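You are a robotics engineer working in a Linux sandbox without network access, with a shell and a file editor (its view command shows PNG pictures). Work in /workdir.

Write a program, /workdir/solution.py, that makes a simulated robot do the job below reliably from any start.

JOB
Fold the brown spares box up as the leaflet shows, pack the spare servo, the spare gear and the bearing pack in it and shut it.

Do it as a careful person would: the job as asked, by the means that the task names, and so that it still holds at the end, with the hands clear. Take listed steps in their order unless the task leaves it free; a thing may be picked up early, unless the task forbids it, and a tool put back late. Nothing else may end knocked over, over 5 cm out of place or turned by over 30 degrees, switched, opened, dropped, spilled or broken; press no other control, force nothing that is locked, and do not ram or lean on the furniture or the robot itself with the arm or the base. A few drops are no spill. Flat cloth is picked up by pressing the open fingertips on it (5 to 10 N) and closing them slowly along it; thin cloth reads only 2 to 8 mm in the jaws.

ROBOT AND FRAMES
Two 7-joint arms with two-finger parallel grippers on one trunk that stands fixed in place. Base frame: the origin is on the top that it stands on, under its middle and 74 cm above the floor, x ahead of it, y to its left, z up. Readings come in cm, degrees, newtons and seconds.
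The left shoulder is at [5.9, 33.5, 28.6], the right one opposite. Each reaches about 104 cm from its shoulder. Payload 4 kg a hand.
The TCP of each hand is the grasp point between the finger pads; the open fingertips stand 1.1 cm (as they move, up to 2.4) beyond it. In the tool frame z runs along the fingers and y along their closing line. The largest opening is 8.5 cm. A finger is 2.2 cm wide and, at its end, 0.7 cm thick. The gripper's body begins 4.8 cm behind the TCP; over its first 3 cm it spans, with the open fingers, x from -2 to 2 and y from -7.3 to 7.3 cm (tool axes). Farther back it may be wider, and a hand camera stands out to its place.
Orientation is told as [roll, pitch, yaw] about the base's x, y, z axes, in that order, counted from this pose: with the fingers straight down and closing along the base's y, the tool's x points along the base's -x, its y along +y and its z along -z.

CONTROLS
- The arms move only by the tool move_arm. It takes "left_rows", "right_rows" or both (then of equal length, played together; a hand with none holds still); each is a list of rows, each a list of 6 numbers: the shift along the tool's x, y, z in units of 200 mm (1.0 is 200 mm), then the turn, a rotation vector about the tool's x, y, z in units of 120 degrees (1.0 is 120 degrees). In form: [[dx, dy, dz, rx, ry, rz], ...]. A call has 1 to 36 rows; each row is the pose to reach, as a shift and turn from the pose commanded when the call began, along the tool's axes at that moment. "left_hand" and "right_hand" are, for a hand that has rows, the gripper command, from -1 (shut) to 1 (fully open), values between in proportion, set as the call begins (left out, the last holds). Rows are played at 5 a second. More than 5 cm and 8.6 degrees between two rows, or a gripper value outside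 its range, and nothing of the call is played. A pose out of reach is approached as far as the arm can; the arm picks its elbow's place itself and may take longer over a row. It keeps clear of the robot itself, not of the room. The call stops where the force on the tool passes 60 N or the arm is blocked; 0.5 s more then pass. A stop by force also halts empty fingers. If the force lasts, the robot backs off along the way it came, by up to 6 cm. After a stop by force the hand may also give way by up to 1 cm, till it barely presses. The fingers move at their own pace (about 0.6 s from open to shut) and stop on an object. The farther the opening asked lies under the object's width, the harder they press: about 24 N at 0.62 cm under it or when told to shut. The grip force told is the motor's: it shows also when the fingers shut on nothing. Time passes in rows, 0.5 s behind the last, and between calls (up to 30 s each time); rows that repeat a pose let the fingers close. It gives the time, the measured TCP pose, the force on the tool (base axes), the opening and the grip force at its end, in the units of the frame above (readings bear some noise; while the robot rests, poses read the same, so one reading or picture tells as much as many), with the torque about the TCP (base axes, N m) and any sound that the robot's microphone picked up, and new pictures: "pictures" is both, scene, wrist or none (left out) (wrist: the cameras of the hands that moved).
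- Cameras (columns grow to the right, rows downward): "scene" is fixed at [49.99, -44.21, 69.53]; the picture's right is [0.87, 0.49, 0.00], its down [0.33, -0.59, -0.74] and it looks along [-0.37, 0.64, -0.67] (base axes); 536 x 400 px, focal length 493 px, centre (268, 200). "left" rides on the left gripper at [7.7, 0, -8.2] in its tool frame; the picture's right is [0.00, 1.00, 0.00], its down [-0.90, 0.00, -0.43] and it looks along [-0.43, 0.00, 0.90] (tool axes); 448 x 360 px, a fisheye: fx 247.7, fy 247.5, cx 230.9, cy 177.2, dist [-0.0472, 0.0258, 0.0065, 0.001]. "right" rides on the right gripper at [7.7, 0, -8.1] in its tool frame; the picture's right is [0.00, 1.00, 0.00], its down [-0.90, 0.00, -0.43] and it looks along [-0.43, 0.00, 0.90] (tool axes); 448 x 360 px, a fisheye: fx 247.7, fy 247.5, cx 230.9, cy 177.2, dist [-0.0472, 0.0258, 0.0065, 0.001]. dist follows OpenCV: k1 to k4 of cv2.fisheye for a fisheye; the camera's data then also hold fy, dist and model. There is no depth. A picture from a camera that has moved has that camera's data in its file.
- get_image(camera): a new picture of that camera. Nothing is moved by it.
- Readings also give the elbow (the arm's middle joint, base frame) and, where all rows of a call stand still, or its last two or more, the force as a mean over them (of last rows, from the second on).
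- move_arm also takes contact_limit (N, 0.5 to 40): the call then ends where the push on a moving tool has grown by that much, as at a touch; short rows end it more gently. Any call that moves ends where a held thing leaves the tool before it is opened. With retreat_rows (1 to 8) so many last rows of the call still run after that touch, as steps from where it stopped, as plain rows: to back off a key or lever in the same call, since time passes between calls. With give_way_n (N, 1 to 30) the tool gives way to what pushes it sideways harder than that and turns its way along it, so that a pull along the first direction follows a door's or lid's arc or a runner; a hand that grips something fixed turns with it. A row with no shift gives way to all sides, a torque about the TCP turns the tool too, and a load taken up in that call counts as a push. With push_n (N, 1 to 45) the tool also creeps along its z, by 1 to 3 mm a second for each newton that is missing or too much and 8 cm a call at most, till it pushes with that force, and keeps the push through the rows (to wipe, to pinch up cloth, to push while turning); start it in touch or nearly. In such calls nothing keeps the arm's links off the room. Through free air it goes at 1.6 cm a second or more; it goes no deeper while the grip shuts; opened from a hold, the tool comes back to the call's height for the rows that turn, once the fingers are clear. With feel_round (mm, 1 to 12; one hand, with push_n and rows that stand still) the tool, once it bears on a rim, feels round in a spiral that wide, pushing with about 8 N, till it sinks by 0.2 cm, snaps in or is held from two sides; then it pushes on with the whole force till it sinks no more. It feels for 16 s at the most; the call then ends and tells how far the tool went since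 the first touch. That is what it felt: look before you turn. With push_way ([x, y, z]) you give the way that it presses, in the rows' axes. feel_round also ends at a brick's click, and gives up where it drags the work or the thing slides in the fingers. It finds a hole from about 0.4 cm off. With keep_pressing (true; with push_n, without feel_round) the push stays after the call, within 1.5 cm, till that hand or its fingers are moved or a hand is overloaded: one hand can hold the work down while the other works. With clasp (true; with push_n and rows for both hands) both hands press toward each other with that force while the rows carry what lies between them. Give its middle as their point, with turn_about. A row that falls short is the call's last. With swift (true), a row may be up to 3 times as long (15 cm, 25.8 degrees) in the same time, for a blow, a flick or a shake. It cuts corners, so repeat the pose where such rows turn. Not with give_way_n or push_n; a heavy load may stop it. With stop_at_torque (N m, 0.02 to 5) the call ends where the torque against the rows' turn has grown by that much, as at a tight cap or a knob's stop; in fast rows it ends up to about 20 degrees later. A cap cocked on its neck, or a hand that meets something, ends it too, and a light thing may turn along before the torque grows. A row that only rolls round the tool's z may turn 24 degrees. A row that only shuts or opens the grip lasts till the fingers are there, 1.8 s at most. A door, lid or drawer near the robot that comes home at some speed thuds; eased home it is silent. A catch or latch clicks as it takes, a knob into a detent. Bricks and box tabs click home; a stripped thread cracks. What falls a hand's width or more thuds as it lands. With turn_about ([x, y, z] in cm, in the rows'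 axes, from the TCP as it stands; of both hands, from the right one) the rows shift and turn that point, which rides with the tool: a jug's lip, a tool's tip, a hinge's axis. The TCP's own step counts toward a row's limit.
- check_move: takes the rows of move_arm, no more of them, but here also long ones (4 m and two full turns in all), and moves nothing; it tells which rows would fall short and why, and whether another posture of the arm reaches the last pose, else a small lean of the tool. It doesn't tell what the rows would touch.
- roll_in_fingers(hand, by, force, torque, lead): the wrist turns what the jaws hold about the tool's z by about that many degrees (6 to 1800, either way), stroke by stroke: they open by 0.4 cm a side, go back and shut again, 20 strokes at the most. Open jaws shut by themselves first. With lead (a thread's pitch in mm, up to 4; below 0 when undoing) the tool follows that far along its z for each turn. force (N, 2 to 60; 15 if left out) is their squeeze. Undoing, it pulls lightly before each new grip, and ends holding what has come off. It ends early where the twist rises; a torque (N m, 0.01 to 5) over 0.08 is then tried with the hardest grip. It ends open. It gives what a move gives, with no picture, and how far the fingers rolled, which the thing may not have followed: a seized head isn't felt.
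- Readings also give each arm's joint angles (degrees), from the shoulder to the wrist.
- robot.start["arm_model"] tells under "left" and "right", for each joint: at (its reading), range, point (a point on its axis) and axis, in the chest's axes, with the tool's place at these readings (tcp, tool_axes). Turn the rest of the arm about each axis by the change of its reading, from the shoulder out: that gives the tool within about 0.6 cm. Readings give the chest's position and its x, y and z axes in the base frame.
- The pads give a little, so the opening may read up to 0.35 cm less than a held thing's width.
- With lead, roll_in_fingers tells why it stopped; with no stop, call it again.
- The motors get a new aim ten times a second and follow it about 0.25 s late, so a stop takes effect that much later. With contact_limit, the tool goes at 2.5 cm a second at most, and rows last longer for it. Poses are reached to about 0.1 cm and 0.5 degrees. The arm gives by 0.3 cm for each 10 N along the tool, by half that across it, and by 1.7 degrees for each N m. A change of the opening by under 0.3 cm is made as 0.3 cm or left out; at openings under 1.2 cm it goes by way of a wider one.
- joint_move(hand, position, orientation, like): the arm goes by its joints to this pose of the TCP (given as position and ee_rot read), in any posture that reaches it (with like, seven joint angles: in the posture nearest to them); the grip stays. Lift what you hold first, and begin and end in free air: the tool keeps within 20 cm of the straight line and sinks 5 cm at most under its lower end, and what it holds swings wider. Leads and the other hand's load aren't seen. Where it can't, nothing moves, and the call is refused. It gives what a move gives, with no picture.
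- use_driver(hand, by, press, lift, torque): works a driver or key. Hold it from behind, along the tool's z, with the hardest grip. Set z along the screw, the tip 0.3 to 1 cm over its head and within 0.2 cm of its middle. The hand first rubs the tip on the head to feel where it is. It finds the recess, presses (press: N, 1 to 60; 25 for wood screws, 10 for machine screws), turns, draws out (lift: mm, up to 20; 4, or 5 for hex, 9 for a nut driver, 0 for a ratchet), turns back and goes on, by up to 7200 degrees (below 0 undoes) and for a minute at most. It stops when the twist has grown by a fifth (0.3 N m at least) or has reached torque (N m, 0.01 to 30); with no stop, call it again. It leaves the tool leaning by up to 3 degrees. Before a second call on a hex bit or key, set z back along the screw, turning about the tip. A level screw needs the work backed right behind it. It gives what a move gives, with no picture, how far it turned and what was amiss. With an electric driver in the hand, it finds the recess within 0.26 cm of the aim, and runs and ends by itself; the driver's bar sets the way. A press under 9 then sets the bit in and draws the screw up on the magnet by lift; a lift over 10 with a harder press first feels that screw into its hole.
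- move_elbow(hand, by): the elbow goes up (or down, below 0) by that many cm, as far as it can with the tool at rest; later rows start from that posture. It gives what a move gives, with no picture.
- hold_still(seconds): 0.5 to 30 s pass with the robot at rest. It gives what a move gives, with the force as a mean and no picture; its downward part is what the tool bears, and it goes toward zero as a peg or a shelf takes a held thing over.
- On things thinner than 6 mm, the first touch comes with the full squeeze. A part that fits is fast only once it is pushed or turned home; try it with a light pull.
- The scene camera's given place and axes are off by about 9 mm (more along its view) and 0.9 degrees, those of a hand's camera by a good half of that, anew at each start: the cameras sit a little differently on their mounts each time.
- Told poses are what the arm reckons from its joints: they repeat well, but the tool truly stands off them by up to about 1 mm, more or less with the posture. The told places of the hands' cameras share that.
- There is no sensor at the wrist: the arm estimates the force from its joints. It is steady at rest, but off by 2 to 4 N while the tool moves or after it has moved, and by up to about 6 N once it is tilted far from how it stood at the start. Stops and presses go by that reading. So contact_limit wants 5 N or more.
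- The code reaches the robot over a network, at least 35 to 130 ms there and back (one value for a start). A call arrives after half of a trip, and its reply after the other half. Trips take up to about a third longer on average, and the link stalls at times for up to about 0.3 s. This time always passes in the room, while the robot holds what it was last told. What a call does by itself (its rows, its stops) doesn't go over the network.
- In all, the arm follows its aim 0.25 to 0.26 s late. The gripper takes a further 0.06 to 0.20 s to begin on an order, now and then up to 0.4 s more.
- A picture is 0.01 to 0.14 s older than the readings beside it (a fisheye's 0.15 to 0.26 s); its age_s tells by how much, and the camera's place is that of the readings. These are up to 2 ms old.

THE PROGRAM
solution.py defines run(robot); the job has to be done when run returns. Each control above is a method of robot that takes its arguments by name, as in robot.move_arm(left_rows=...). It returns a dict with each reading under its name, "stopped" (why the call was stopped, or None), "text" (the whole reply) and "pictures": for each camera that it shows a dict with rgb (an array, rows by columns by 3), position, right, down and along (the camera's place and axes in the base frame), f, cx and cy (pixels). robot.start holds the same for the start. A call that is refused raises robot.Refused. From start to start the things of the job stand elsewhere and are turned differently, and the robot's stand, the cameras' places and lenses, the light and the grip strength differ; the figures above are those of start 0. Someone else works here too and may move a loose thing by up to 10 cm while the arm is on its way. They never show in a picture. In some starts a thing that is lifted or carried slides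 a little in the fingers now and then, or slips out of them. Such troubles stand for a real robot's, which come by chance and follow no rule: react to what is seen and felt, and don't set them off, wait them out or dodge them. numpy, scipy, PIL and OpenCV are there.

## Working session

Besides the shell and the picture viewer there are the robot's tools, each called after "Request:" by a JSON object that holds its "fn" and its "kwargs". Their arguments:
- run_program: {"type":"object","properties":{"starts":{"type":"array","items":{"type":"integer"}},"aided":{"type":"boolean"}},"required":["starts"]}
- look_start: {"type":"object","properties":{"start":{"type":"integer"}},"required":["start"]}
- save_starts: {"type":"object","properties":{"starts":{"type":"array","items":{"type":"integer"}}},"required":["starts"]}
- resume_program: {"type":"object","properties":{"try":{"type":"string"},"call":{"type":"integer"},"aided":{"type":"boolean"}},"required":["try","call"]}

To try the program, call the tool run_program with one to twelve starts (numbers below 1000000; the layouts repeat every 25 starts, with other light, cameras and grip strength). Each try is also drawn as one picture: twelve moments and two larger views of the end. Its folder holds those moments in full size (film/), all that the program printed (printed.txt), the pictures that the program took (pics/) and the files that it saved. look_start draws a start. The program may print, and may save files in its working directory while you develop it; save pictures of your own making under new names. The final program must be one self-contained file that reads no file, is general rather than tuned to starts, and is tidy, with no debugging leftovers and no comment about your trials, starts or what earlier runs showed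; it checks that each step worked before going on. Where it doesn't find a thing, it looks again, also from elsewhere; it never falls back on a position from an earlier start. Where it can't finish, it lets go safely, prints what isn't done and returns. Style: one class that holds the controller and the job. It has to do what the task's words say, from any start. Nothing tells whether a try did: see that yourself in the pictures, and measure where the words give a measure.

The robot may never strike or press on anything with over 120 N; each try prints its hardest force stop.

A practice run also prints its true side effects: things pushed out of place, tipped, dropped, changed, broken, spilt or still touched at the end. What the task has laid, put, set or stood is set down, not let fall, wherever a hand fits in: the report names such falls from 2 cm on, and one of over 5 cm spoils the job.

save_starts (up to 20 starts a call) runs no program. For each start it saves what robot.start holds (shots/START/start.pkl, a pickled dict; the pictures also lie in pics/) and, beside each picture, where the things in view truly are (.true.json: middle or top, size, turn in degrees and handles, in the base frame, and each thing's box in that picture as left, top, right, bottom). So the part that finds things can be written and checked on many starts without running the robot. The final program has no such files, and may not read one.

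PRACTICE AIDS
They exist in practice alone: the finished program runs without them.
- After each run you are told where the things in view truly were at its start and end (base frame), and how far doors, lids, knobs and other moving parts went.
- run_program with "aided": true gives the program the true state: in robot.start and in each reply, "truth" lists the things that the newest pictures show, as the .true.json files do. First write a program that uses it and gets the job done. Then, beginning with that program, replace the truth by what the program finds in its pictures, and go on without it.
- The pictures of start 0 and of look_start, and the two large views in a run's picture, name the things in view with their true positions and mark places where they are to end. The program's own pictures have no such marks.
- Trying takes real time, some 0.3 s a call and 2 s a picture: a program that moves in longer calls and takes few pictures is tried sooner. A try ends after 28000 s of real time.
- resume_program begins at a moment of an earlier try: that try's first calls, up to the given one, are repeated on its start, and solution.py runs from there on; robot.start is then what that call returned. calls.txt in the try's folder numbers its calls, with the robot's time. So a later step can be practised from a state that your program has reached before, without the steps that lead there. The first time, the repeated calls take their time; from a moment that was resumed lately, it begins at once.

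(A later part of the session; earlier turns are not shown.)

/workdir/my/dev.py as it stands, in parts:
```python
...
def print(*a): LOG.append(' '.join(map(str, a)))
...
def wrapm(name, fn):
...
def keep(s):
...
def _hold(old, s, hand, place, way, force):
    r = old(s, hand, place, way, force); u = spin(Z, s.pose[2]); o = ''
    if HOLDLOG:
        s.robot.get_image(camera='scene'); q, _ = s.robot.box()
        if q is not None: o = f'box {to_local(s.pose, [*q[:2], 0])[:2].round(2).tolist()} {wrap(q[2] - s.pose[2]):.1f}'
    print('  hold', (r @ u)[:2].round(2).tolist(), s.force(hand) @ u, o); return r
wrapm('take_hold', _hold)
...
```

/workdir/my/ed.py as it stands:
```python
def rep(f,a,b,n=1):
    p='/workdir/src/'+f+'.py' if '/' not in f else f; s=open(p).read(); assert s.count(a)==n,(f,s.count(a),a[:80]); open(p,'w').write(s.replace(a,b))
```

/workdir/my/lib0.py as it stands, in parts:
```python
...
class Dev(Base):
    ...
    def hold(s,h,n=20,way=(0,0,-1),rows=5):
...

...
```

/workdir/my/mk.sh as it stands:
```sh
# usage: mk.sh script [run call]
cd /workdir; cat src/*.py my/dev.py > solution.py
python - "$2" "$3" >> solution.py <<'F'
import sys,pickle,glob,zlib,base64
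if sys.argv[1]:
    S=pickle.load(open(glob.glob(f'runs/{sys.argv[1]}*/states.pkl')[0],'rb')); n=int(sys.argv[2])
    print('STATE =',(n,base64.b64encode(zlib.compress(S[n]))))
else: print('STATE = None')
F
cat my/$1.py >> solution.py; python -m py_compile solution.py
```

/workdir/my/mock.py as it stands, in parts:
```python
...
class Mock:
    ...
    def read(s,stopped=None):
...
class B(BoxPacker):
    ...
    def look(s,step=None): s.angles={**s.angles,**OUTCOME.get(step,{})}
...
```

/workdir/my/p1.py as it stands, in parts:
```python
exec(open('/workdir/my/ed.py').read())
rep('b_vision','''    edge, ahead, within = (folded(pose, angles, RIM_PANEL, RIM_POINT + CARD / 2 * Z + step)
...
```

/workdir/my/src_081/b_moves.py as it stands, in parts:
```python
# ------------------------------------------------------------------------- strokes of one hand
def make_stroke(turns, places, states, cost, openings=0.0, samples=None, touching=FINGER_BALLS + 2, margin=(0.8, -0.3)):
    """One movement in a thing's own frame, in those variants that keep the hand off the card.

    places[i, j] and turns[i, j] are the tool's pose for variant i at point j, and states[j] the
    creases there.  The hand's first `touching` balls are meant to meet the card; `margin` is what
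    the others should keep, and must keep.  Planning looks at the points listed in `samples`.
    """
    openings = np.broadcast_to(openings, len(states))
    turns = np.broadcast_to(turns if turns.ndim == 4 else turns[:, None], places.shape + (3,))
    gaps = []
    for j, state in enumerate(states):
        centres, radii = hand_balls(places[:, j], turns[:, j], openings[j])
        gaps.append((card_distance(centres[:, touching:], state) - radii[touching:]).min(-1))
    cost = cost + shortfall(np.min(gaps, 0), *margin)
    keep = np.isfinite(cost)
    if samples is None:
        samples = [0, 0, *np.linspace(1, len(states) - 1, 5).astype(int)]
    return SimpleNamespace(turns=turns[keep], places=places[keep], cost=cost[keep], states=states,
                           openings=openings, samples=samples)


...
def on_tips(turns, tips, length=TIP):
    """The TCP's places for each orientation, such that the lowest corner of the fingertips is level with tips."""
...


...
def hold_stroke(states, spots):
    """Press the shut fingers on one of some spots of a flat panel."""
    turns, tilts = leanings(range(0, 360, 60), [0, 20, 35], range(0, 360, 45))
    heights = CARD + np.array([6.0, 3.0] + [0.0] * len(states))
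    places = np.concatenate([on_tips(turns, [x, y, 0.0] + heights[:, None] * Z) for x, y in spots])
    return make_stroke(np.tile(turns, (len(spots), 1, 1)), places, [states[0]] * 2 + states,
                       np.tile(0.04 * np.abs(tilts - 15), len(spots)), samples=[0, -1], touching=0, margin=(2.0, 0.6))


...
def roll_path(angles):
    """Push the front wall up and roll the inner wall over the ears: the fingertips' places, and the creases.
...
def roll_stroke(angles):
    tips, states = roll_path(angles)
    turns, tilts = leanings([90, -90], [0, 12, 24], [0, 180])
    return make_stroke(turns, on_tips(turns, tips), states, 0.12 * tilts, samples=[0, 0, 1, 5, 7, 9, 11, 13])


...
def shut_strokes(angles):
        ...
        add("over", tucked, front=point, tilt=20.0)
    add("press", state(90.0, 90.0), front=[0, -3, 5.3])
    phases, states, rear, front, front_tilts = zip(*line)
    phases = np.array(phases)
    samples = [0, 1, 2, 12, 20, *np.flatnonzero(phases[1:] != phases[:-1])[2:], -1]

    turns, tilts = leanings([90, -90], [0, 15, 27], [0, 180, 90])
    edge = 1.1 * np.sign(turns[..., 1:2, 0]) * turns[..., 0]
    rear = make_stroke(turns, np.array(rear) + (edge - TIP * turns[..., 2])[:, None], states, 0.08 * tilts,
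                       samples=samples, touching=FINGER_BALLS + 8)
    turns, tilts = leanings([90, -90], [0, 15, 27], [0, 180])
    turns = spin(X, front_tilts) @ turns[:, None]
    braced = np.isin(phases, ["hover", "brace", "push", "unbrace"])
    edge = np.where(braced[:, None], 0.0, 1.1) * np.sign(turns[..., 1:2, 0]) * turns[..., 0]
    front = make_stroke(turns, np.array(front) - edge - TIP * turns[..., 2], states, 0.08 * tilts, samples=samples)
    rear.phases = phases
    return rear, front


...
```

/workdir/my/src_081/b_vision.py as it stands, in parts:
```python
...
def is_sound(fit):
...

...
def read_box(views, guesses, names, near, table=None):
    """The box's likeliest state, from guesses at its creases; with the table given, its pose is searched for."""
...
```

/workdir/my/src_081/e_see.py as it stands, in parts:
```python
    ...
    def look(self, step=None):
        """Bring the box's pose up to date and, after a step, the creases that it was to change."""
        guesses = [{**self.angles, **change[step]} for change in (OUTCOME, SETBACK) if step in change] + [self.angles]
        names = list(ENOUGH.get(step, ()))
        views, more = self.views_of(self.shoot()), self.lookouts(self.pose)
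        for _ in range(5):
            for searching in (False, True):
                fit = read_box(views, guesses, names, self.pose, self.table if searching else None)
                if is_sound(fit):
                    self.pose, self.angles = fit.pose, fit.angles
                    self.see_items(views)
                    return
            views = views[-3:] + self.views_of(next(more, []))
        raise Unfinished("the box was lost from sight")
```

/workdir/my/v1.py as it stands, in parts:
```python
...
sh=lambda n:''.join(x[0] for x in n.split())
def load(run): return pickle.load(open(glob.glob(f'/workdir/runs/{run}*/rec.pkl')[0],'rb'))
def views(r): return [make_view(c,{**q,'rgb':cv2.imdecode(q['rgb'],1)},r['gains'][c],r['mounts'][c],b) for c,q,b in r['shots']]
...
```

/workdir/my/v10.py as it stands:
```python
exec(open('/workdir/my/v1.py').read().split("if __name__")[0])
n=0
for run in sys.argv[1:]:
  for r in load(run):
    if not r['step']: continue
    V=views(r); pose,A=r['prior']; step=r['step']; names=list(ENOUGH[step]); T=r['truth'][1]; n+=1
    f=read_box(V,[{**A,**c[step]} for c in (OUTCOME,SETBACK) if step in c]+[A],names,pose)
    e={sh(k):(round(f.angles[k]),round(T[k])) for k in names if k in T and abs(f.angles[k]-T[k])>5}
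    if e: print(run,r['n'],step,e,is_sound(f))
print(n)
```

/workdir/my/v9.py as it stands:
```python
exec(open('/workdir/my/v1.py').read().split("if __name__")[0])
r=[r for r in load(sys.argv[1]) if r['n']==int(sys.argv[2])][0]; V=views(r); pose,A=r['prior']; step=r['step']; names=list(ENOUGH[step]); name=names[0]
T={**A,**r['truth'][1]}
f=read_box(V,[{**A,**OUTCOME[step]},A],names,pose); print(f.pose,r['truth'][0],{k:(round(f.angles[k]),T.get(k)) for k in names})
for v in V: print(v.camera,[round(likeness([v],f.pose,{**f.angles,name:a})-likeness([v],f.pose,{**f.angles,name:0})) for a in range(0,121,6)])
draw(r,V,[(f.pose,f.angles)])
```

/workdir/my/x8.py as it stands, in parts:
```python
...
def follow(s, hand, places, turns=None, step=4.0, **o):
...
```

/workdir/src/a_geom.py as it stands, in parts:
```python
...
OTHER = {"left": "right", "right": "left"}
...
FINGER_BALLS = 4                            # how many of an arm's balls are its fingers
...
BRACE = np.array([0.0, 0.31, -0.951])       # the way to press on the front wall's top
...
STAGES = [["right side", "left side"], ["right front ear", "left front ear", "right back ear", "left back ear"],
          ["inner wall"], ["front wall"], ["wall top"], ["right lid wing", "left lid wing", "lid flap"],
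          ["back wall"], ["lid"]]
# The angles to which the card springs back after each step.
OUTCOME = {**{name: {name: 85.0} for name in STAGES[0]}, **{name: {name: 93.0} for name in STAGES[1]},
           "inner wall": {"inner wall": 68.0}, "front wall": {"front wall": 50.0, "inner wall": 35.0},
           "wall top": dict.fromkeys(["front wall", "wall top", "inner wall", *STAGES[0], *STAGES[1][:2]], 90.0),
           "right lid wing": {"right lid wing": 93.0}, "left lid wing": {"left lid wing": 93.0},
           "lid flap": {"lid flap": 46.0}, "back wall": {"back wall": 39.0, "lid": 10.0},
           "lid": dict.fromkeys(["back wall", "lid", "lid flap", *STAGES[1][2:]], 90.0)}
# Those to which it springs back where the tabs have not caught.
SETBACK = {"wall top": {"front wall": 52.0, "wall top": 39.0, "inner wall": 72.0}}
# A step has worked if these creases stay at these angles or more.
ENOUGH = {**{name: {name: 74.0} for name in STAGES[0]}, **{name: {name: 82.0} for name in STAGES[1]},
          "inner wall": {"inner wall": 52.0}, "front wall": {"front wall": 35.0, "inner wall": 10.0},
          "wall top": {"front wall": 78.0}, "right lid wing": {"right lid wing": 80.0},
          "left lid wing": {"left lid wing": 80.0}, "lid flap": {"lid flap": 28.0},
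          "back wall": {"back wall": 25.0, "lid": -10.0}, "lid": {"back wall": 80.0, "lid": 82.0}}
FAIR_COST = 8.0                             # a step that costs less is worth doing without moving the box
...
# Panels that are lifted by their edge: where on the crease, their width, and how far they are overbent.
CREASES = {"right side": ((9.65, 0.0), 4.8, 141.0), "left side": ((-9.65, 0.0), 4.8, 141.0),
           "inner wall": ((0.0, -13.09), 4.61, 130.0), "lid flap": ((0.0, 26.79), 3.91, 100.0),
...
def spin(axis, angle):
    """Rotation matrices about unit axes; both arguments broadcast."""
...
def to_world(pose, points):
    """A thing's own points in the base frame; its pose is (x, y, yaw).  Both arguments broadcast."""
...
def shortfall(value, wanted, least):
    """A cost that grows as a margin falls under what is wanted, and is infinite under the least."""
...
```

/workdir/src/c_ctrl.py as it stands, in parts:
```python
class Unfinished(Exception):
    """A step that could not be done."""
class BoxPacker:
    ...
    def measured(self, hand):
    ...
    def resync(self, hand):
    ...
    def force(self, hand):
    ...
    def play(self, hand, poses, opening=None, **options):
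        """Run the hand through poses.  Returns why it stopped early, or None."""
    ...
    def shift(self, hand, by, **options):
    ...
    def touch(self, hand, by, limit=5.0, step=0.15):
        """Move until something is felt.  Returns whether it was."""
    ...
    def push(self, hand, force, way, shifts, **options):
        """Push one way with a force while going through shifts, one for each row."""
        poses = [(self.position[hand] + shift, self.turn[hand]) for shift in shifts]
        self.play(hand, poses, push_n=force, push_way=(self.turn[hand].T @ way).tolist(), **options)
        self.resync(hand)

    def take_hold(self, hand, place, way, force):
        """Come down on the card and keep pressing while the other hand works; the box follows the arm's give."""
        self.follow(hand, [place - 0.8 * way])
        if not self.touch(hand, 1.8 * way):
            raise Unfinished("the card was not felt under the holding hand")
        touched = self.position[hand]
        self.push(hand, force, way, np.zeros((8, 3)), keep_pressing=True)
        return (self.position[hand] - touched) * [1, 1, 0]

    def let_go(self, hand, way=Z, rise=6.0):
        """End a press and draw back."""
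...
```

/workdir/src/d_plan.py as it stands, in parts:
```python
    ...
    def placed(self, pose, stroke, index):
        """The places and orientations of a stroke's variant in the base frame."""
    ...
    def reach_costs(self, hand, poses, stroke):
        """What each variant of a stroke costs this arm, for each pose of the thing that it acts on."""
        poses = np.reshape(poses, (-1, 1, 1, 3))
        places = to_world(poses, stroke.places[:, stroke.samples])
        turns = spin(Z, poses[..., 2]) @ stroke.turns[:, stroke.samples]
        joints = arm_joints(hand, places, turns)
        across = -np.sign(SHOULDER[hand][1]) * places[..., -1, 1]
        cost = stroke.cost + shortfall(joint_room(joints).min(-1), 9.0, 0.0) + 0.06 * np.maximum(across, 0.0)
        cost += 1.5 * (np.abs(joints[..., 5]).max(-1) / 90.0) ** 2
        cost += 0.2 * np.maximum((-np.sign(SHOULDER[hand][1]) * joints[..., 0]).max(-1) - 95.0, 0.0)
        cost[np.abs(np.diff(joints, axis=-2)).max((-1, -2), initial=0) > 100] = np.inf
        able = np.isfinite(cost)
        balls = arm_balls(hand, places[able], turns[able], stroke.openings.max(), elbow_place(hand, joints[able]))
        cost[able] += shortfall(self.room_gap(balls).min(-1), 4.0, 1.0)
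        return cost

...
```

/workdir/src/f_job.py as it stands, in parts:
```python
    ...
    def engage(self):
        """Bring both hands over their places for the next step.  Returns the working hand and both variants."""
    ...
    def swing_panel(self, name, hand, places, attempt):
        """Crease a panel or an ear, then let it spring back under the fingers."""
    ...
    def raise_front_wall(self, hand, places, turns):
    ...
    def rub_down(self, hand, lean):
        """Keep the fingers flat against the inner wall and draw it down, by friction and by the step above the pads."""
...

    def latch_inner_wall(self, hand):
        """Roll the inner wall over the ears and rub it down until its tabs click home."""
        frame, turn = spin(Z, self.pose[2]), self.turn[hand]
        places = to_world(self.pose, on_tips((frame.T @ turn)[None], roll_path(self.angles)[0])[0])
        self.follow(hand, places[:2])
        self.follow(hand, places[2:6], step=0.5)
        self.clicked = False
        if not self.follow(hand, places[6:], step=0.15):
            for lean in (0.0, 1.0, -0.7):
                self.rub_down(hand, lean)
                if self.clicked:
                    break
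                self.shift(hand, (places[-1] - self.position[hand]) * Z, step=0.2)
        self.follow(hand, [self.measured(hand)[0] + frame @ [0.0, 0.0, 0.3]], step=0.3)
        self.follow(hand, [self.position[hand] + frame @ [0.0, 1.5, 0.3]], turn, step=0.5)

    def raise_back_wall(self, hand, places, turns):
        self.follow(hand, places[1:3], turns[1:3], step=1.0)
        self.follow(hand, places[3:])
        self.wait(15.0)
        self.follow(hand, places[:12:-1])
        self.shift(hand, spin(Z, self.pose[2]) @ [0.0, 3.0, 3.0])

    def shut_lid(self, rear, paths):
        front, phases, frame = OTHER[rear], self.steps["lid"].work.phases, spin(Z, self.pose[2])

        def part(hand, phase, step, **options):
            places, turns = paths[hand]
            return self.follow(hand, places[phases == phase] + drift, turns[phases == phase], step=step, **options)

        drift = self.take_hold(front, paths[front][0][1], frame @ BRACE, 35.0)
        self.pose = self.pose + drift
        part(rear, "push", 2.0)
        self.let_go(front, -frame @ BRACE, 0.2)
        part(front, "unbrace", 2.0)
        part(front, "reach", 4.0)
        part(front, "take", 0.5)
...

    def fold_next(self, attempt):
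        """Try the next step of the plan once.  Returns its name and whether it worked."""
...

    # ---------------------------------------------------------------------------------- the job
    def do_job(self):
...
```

```bash
cd /workdir; cat > /tmp/e.py <<'E'
exec(open('/workdir/my/ed.py').read())
rep('a_geom', '''"right side": ((9.65, 0.0), 4.8, 141.0), "left side": ((-9.65, 0.0), 4.8, 141.0),''', '''"right side": ((9.65, 0.0), 4.8, 151.0), "left side": ((-9.65, 0.0), 4.8, 151.0),''')
rep('a_geom', '''OUTCOME = {**{name: {name: 85.0} for name in STAGES[0]}''', '''OUTCOME = {**{name: {name: 88.0} for name in STAGES[0]}''')
rep('a_geom', '''ENOUGH = {**{name: {name: 74.0} for name in STAGES[0]}''', '''ENOUGH = {**{name: {name: 78.0} for name in STAGES[0]}''')
rep('b_moves', '''def make_stroke(turns, places, states, cost, openings=0.0, samples=None, touching=FINGER_BALLS + 2, margin=(0.8, -0.3)):''',
 '''def make_stroke(turns, places, states, cost, openings=0.0, samples=None, touching=FINGER_BALLS + 2,
                margin=(0.8, -0.3), presses=False):''')
rep('b_moves', '''    the others should keep, and must keep.  Planning looks at the points listed in `samples`.
''', '''    the others should keep, and must keep.  Planning looks at the points listed in `samples`, and
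    wants a stiff posture for a hand that `presses` hard.
''')
rep('b_moves', '''                           openings=openings, samples=samples)''', '''                           openings=openings, samples=samples, presses=presses)''')
rep('b_moves', '''np.tile(0.04 * np.abs(tilts - 15), len(spots)), samples=[0, -1], touching=0, margin=(2.0, 0.6))''',
 '''np.tile(0.04 * np.abs(tilts - 15), len(spots)), samples=[0, -1], touching=0,
                       margin=(2.0, 0.6), presses=True)''')
rep('b_moves', '''states, 0.12 * tilts, samples=[0, 0, 1, 5, 7, 9, 11, 13])''', '''states, 0.12 * tilts, samples=[0, 0, 1, 5, 7, 9, 11, 13],
                       presses=True)''')
rep('b_moves', '''states, 0.08 * tilts, samples=samples)
    rear.phases''', '''states, 0.08 * tilts,
                        samples=samples, presses=True)
    rear.phases''')
rep('d_plan', '''        cost[np.abs(np.diff''', '''        if stroke.presses:                      # an outstretched arm gives way, the more so with a leaning hand
            tilts = np.degrees(np.arccos(np.clip(-turns[..., 2, 2], -1.0, 1.0)))
            cost += shortfall((joints[..., 2] - 0.05 * tilts ** 2).min(-1), 20.0, 0.0) / 2
        cost[np.abs(np.diff''')
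rep('c_ctrl', '''        """Push one way with a force while going through shifts, one for each row."""
        poses = [(self.position[hand] + shift, self.turn[hand]) for shift in shifts]
        self.play(hand, poses, push_n=force, push_way=(self.turn[hand].T @ way).tolist(), **options)
        self.resync(hand)
''', '''        """Push one way with a force while going through shifts, one for each row.  Returns why it stopped, or None."""
        poses = [(self.position[hand] + shift, self.turn[hand]) for shift in shifts]
        stopped = self.play(hand, poses, push_n=force, push_way=(self.turn[hand].T @ way).tolist(), **options)
        self.resync(hand)
        return stopped
''')
rep('c_ctrl', '''        """Come down on the card and keep pressing while the other hand works; the box follows the arm's give."""
        self.follow(hand, [place - 0.8 * way])
        if not self.touch(hand, 1.8 * way):
            raise Unfinished("the card was not felt under the holding hand")
        touched = self.position[hand]
        self.push(hand, force, way, np.zeros((8, 3)), keep_pressing=True)
        return (self.position[hand] - touched) * [1, 1, 0]
''', '''        """Come down on the card and keep pressing while the other hand works.

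        Returns how far the box has slid with the arm's give, or None if the hand has no hold.
        """
        if self.follow(hand, [place - 0.8 * way]) or not self.touch(hand, 1.8 * way):
            return None
        touched = self.position[hand]
        for share in (1.0, 0.6):
            if not self.push(hand, share * force, way, np.zeros((8, 3)), keep_pressing=True):
                return (self.position[hand] - touched) * [1, 1, 0]
        return None
''')
E
python /tmp/e.py; cat > my/v13.py <<'E'
exec(open('/workdir/my/v1.py').read().split("if __name__")[0])
names=["front wall","inner wall","wall top","right side","left side"]
for run in sys.argv[1:]:
 for d in sorted(glob.glob(f'runs/{run}*')):
  for r in load(d[5:]):
    if r['step']!='wall top': continue
    V=views(r); pose,A=r['prior']; step=r['step']; T=r['truth'][1]
    f=read_box(V,[{**A,**c[step]} for c in (OUTCOME,SETBACK) if step in c]+[A],names,pose)
    print(d[5:],r['n'],{sh(k):(round(f.angles[k]),round(T.get(k,-1))) for k in names},is_sound(f))
E
python my/v13.py 081 085 086 | tr -d "'"
```

```text
081_start10 436 {fw: (90, 90), iw: (99, 99), wt: (92, 80), rs: (84, 89), ls: (89, 89)} True
081_start16 472 {fw: (86, 89), iw: (100, 90), wt: (83, 89), rs: (82, 89), ls: (89, 89)} True
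081_start3 424 {fw: (91, 89), iw: (103, 86), wt: (89, 94), rs: (95, 90), ls: (89, 90)} True
081_start5 407 {fw: (86, 89), iw: (98, 94), wt: (78, 85), rs: (88, 89), ls: (89, 89)} True
081_start7 419 {fw: (91, 89), iw: (72, 94), wt: (114, 85), rs: (90, 89), ls: (89, 89)} True
085_start11 496 {fw: (87, 89), iw: (67, 96), wt: (122, 83), rs: (91, 89), ls: (91, 89)} True
085_start12 424 {fw: (86, 89), iw: (99, 95), wt: (91, 84), rs: (88, 89), ls: (87, 89)} True
085_start13 457 {fw: (93, 90), iw: (117, 98), wt: (70, 81), rs: (85, 89), ls: (90, 89)} True
085_start6 484 {fw: (88, 89), iw: (70, 95), wt: (116, 84), rs: (88, 89), ls: (89, 89)} True
085_start8 354 {fw: (41, 42), iw: (70, 54), wt: (38, 0), rs: (88, 85), ls: (82, 82)} True
085_start8 389 {fw: (78, 97), iw: (80, 52), wt: (108, 2), rs: (16, 19), ls: (19, 19)} True
085_start8 424 {fw: (45, 96), iw: (54, 59), wt: (110, 2), rs: (18, 22), ls: (88, 22)} True
085_start9 370 {fw: (88, 89), iw: (99, 94), wt: (81, 85), rs: (88, 89), ls: (87, 89)} True
086_start8 78 {fw: (91, 89), iw: (96, 91), wt: (89, 88), rs: (88, 89), ls: (90, 89)} True
```

```bash
cd /workdir; cat > /tmp/e.py <<'E'
exec(open('/workdir/my/ed.py').read())
rep('a_geom', '''# Those to which it springs back where the tabs have not caught.
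SETBACK = {"wall top": {"front wall": 52.0, "wall top": 39.0, "inner wall": 72.0}}
''', '''# Those of an inner wall that has been rolled over, but whose tabs have not caught.
UNLATCHED = {"front wall": 52.0, "wall top": 39.0, "inner wall": 72.0}
''')
rep('a_geom', '''"wall top": {"front wall": 78.0}, "right lid wing": {"right lid wing": 80.0},
          "left lid wing": {"left lid wing": 80.0}, "lid flap": {"lid flap": 28.0},
          "back wall"''', '''"wall top": {"front wall": 78.0, "right side": 70.0, "left side": 70.0},
          "right lid wing": {"right lid wing": 80.0}, "left lid wing": {"left lid wing": 80.0},
          "lid flap": {"lid flap": 28.0}, "back wall"''')
rep('e_see', '''        guesses = [{**self.angles, **change[step]} for change in (OUTCOME, SETBACK) if step in change] + [self.angles]
''', '''        guesses = [{**self.angles, **OUTCOME[step]}, self.angles] if step else [self.angles]
''')
s = open('/workdir/src/f_job.py').read()
a, b = s.index('    def latch_inner_wall'), s.index('    def raise_back_wall')
s = s[:a] + '''    def roll_over(self, hand, places):
        """Push the front wall up and take the fingers down inside it.  Returns whether they got there.

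        The inner wall may land on the ears' tips; it slides off as the fingers go on toward the front.
        """
        if self.follow(hand, places[:2]) or self.follow(hand, places[2:6], step=0.5, contact_limit=20.0):
            return False
        for x, y, z in places[6:]:
            lowest = self.position[hand][2] - (48.0 - self.force(hand)[2]) / 28.0
            self.follow(hand, [(x, y, max(z, lowest))], step=0.15)
        self.angles["inner wall"] = max(self.angles["inner wall"], 55.0)
        return self.measured(hand)[0][2] < places[-1, 2] + 1.5

    def latch_inner_wall(self, hand):
        """Roll the inner wall over the ears and rub it down until its tabs click home."""
        frame, turn = spin(Z, self.pose[2]), self.turn[hand]
        places = to_world(self.pose, on_tips((frame.T @ turn)[None], roll_path(self.angles)[0])[0])
        self.clicked = False
        if self.roll_over(hand, places):
            self.angles.update(UNLATCHED)
            for lean in (0.0, 1.0, -0.7):
                self.rub_down(hand, lean)
                if self.clicked:
                    break
                self.shift(hand, (places[-1] - self.position[hand]) * Z, step=0.2)
            self.follow(hand, [self.measured(hand)[0] + frame @ [0.0, 0.0, 0.3]], step=0.3)
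            self.follow(hand, [self.position[hand] + frame @ [0.0, 1.5, 0.3]], turn, step=0.5)

''' + s[b:]
a, b = s.index('    def fold_next'), s.index('    # ---------------------------------------------------------------------------------- the job')
s = s[:a] + '''    def fold_held(self, name, hand, paths, attempt):
        """Fold with one hand while the other holds the box down."""
        for arm, (places, turns) in paths.items():
            self.follow(arm, places[:1], turns[:1])
        drift = self.take_hold(OTHER[hand], paths[OTHER[hand]][0][-1], -Z, 45.0 if name == "wall top" else 38.0)
        if drift is not None:
            self.pose, places, turns = self.pose + drift, paths[hand][0] + drift, paths[hand][1]
            if name == "front wall":
                self.raise_front_wall(hand, places, turns)
            elif name == "wall top":
                self.latch_inner_wall(hand)
            elif name == "back wall":
                self.raise_back_wall(hand, places, turns)
            else:
                self.swing_panel(name, hand, places, attempt)
            height = max(self.position[hand][2] + 4.0, 9.5)
            self.follow(hand, [np.append(place[:2], height) for place in (self.position[hand], places[0])])
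        self.let_go(OTHER[hand])

    def fold_next(self, attempt):
        """Try the next step of the plan once.  Returns its name and whether it worked."""
        hand, i, k = self.engage()
        name = self.plan[0].name
        step = self.steps[name]
        paths = {hand: self.placed(self.pose, step.work, i), OTHER[hand]: self.placed(self.pose, step.hold, k)}
        step.work.cost[i] += 1.5                # another try had better go about it differently
        step.hold.cost[k] += 1.0
        if name == "lid":
            self.shut_lid(hand, paths)
        else:
            self.fold_held(name, hand, paths, attempt)
        self.look(name)
        return name, all(self.angles[crease] >= least for crease, least in ENOUGH[name].items())

''' + s[b:]
open('/workdir/src/f_job.py', 'w').write(s)
rep('f_job', '''        self.pose = self.pose + drift
        part(rear, "push", 2.0)
''', '''        if drift is None:
            self.let_go(front, -frame @ BRACE)
            return
        self.pose = self.pose + drift
        part(rear, "push", 2.0)
''')
E
python /tmp/e.py; sed -i "s/    print('  hold', (r @ u)\[:2\].round(2).tolist(), s.force(hand) @ u, o); return r/    print('  hold', 'NOTE none' if r is None else (r @ u)[:2].round(2).tolist(), s.force(hand) @ u, o); return r/" my/dev.py; cat >> my/dev.py <<'E'
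def _roll(old, s, hand, places):
    s.peak = 0; r = old(s, hand, places); print('  roll', r, 'peak', round(s.peak), 'NOTE' if s.peak > 25 or not r else ''); return r
wrapm('roll_over', _roll)
def _play(old, s, hand, *a, **k):
    r = old(s, hand, *a, **k); s.peak = max(getattr(s, 'peak', 0), s.force(hand)[2]); return r
wrapm('play', _play)
E
sed -i 's/for c in (OUTCOME,SETBACK) if step in c/for c in (OUTCOME,) if step in c/' my/v10.py my/v13.py my/v9.py; grep -n SETBACK src/*.py my/dev.py; sh my/mk.sh x5 085_start8 326
```

```text
(no output)
```

Request:
{"fn": "resume_program", "kwargs": {"try": "085_start8", "call": 326, "aided": true}}

```text
start 8: the program ran to its end; ended at 662 s after 51 calls; force stops 0; side effects: none; picture: runs/088_start8/film.png
truly, at the start (base frame, cm): brown spares box middle [25.0, 13.7, 0.2], turned 1.0 degrees; spare servo middle [29.3, -24.5, 1.0], turned -69.0 degrees; brown spares box inside top [25.0, 13.9, 0.3], turned 1.0 degrees; spare gear middle [24.6, -12.7, 1.0], turned 172.0 degrees; bearing pack middle [21.1, 67.6, 1.1], turned -98.0 degrees; brown spares box right front ear middle [37.3, 3.8, 0.2], turned to -0.0 degrees (shut 90.0, open 0.0); brown spares box right side middle [37.0, 14.0, 0.2], turned to 0.0 degrees (shut 90.0, open 0.0); brown spares box front wall middle [25.2, 3.6, 0.2], turned to -0.0 degrees (shut 90.0, open 0.0); brown spares box wall top middle [25.3, 0.9, 0.2], turned to -0.0 degrees (shut 90.0, open 0.0); brown spares box inner wall middle [25.4, -1.8, 0.2], turned to 0.0 degrees (shut 90.0, open 0.0); brown spares box right back ear middle [36.8, 24.0, 0.2], turned to 0.0 degrees (shut 90.0, open 0.0); brown spares box back wall middle [24.7, 23.8, 0.2],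 turned to -0.0 degrees (shut 90.0, open 0.0); brown spares box left front ear middle [13.2, 3.2, 0.2], turned to -0.0 degrees (shut 90.0, open 0.0); brown spares box left side middle [12.9, 13.4, 0.2], turned to 0.0 degrees (shut 90.0, open 0.0); brown spares box right lid wing middle [35.5, 33.9, 0.2], turned to 0.0 degrees (shut 90.0, open 0.0); brown spares box left back ear middle [12.7, 23.4, 0.2], turned to 0.0 degrees (shut 90.0, open 0.0)
truly, at the end (base frame, cm): brown spares box middle [33.9, 3.8, 0.2], turned 0.0 degrees; spare servo middle [29.3, -24.5, 1.0], turned -69.0 degrees; brown spares box inside top [33.9, 4.0, 0.3], turned 0.0 degrees; spare gear middle [13.9, -17.9, 1.0], turned 171.0 degrees; bearing pack middle [21.1, 67.6, 1.1], turned -98.0 degrees; brown spares box wall top middle [33.9, -3.5, 5.0], turned to 89.4 degrees (shut 90.0, open 0.0); brown spares box left back ear middle [26.9, 10.9, 2.6], turned to 94.0 degrees (shut 90.0, open 0.0); brown spares box right back ear middle [40.8, 11.1, 2.6], turned to 92.4 degrees (shut 90.0, open 0.0); brown spares box back wall middle [33.8, 13.9, 0.2], turned to 0.0 degrees (shut 90.0, open 0.0); brown spares box front wall middle [33.9, -3.9, 2.6], turned to 89.4 degrees (shut 90.0, open 0.0); brown spares box inner wall middle [33.9, -3.1, 2.6], turned to 89.8 degrees (shut 90.0, open 0.0); brown spares box right front ear middle [40.7, -3.5, 2.6], turned to 89.6 degrees (shut 90.0, open 0.0); brown spares box left side middle [24.2, 3.8, 2.6], turned to 89.3 degrees (shut 90.0, open 0.0); brown spares box right side middle [43.6, 3.9, 2.6], turned to 89.3 degrees (shut 90.0, open 0.0); brown spares box lid middle [33.8, 23.5, 0.2], turned to 0.0 degrees (shut 90.0, open 0.0); brown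 spares box left lid wing middle [22.8, 23.7, 0.2], turned to 0.0 degrees (shut 90.0, open 0.0)
truly, parts that move: brown spares box right front ear turns from 90 (shut) to 0 (open) degrees: -0 at the start, -0 to 114.6 on the way, 89.6 at the end; brown spares box right side turns from 90 (shut) to 0 (open) degrees: 0 at the start, 0 to 89.3 on the way, 89.3 at the end; brown spares box front wall turns from 90 (shut) to 0 (open) degrees: -0 at the start, -0 to 93.2 on the way, 89.4 at the end; brown spares box wall top turns from 90 (shut) to 0 (open) degrees: -0 at the start, -0 to 90.5 on the way, 89.4 at the end; brown spares box inner wall turns from 90 (shut) to 0 (open) degrees: 0 at the start, 0 to 130.2 on the way, 89.8 at the end; brown spares box right back ear turns from 90 (shut) to 0 (open) degrees: 0 at the start, 0 to 92.5 on the way, 92.4 at the end; brown spares box back wall turns from 90 (shut) to 0 (open) degrees: -0 at the start, -0 to 0.6 on the way, 0 at the end; brown spares box left front ear turns from 90 (shut) to 0 (open) degrees: -0 at the start, -0 to 104.2 on the way, 89.6 at the end
FINISHED
```

```bash
cd /workdir; cut -c1-200 runs/088_start8/log.txt; sh my/mk.sh jv
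```

```text
== 326 wall top t=584
  by right x -0.0 -1.0 0.0 z -0.2 0.0 -1.0 hold 0.0 5.9 3.0 z -0.0 -0.6 -0.8
  hold [-0.02, 0.04] [-3.3  8.9 44.7] 
  roll True peak 40 NOTE
    39 heard: click, click
  look 51 [33.9  3.8  0. ] err [0.06, -0.04, 0.04]  {'fw': (91, 89), 'rs': (90, 89), 'ls': (89, 89)}
('wall top', True)
FINISHED
t=661 calls=51 real=51
```

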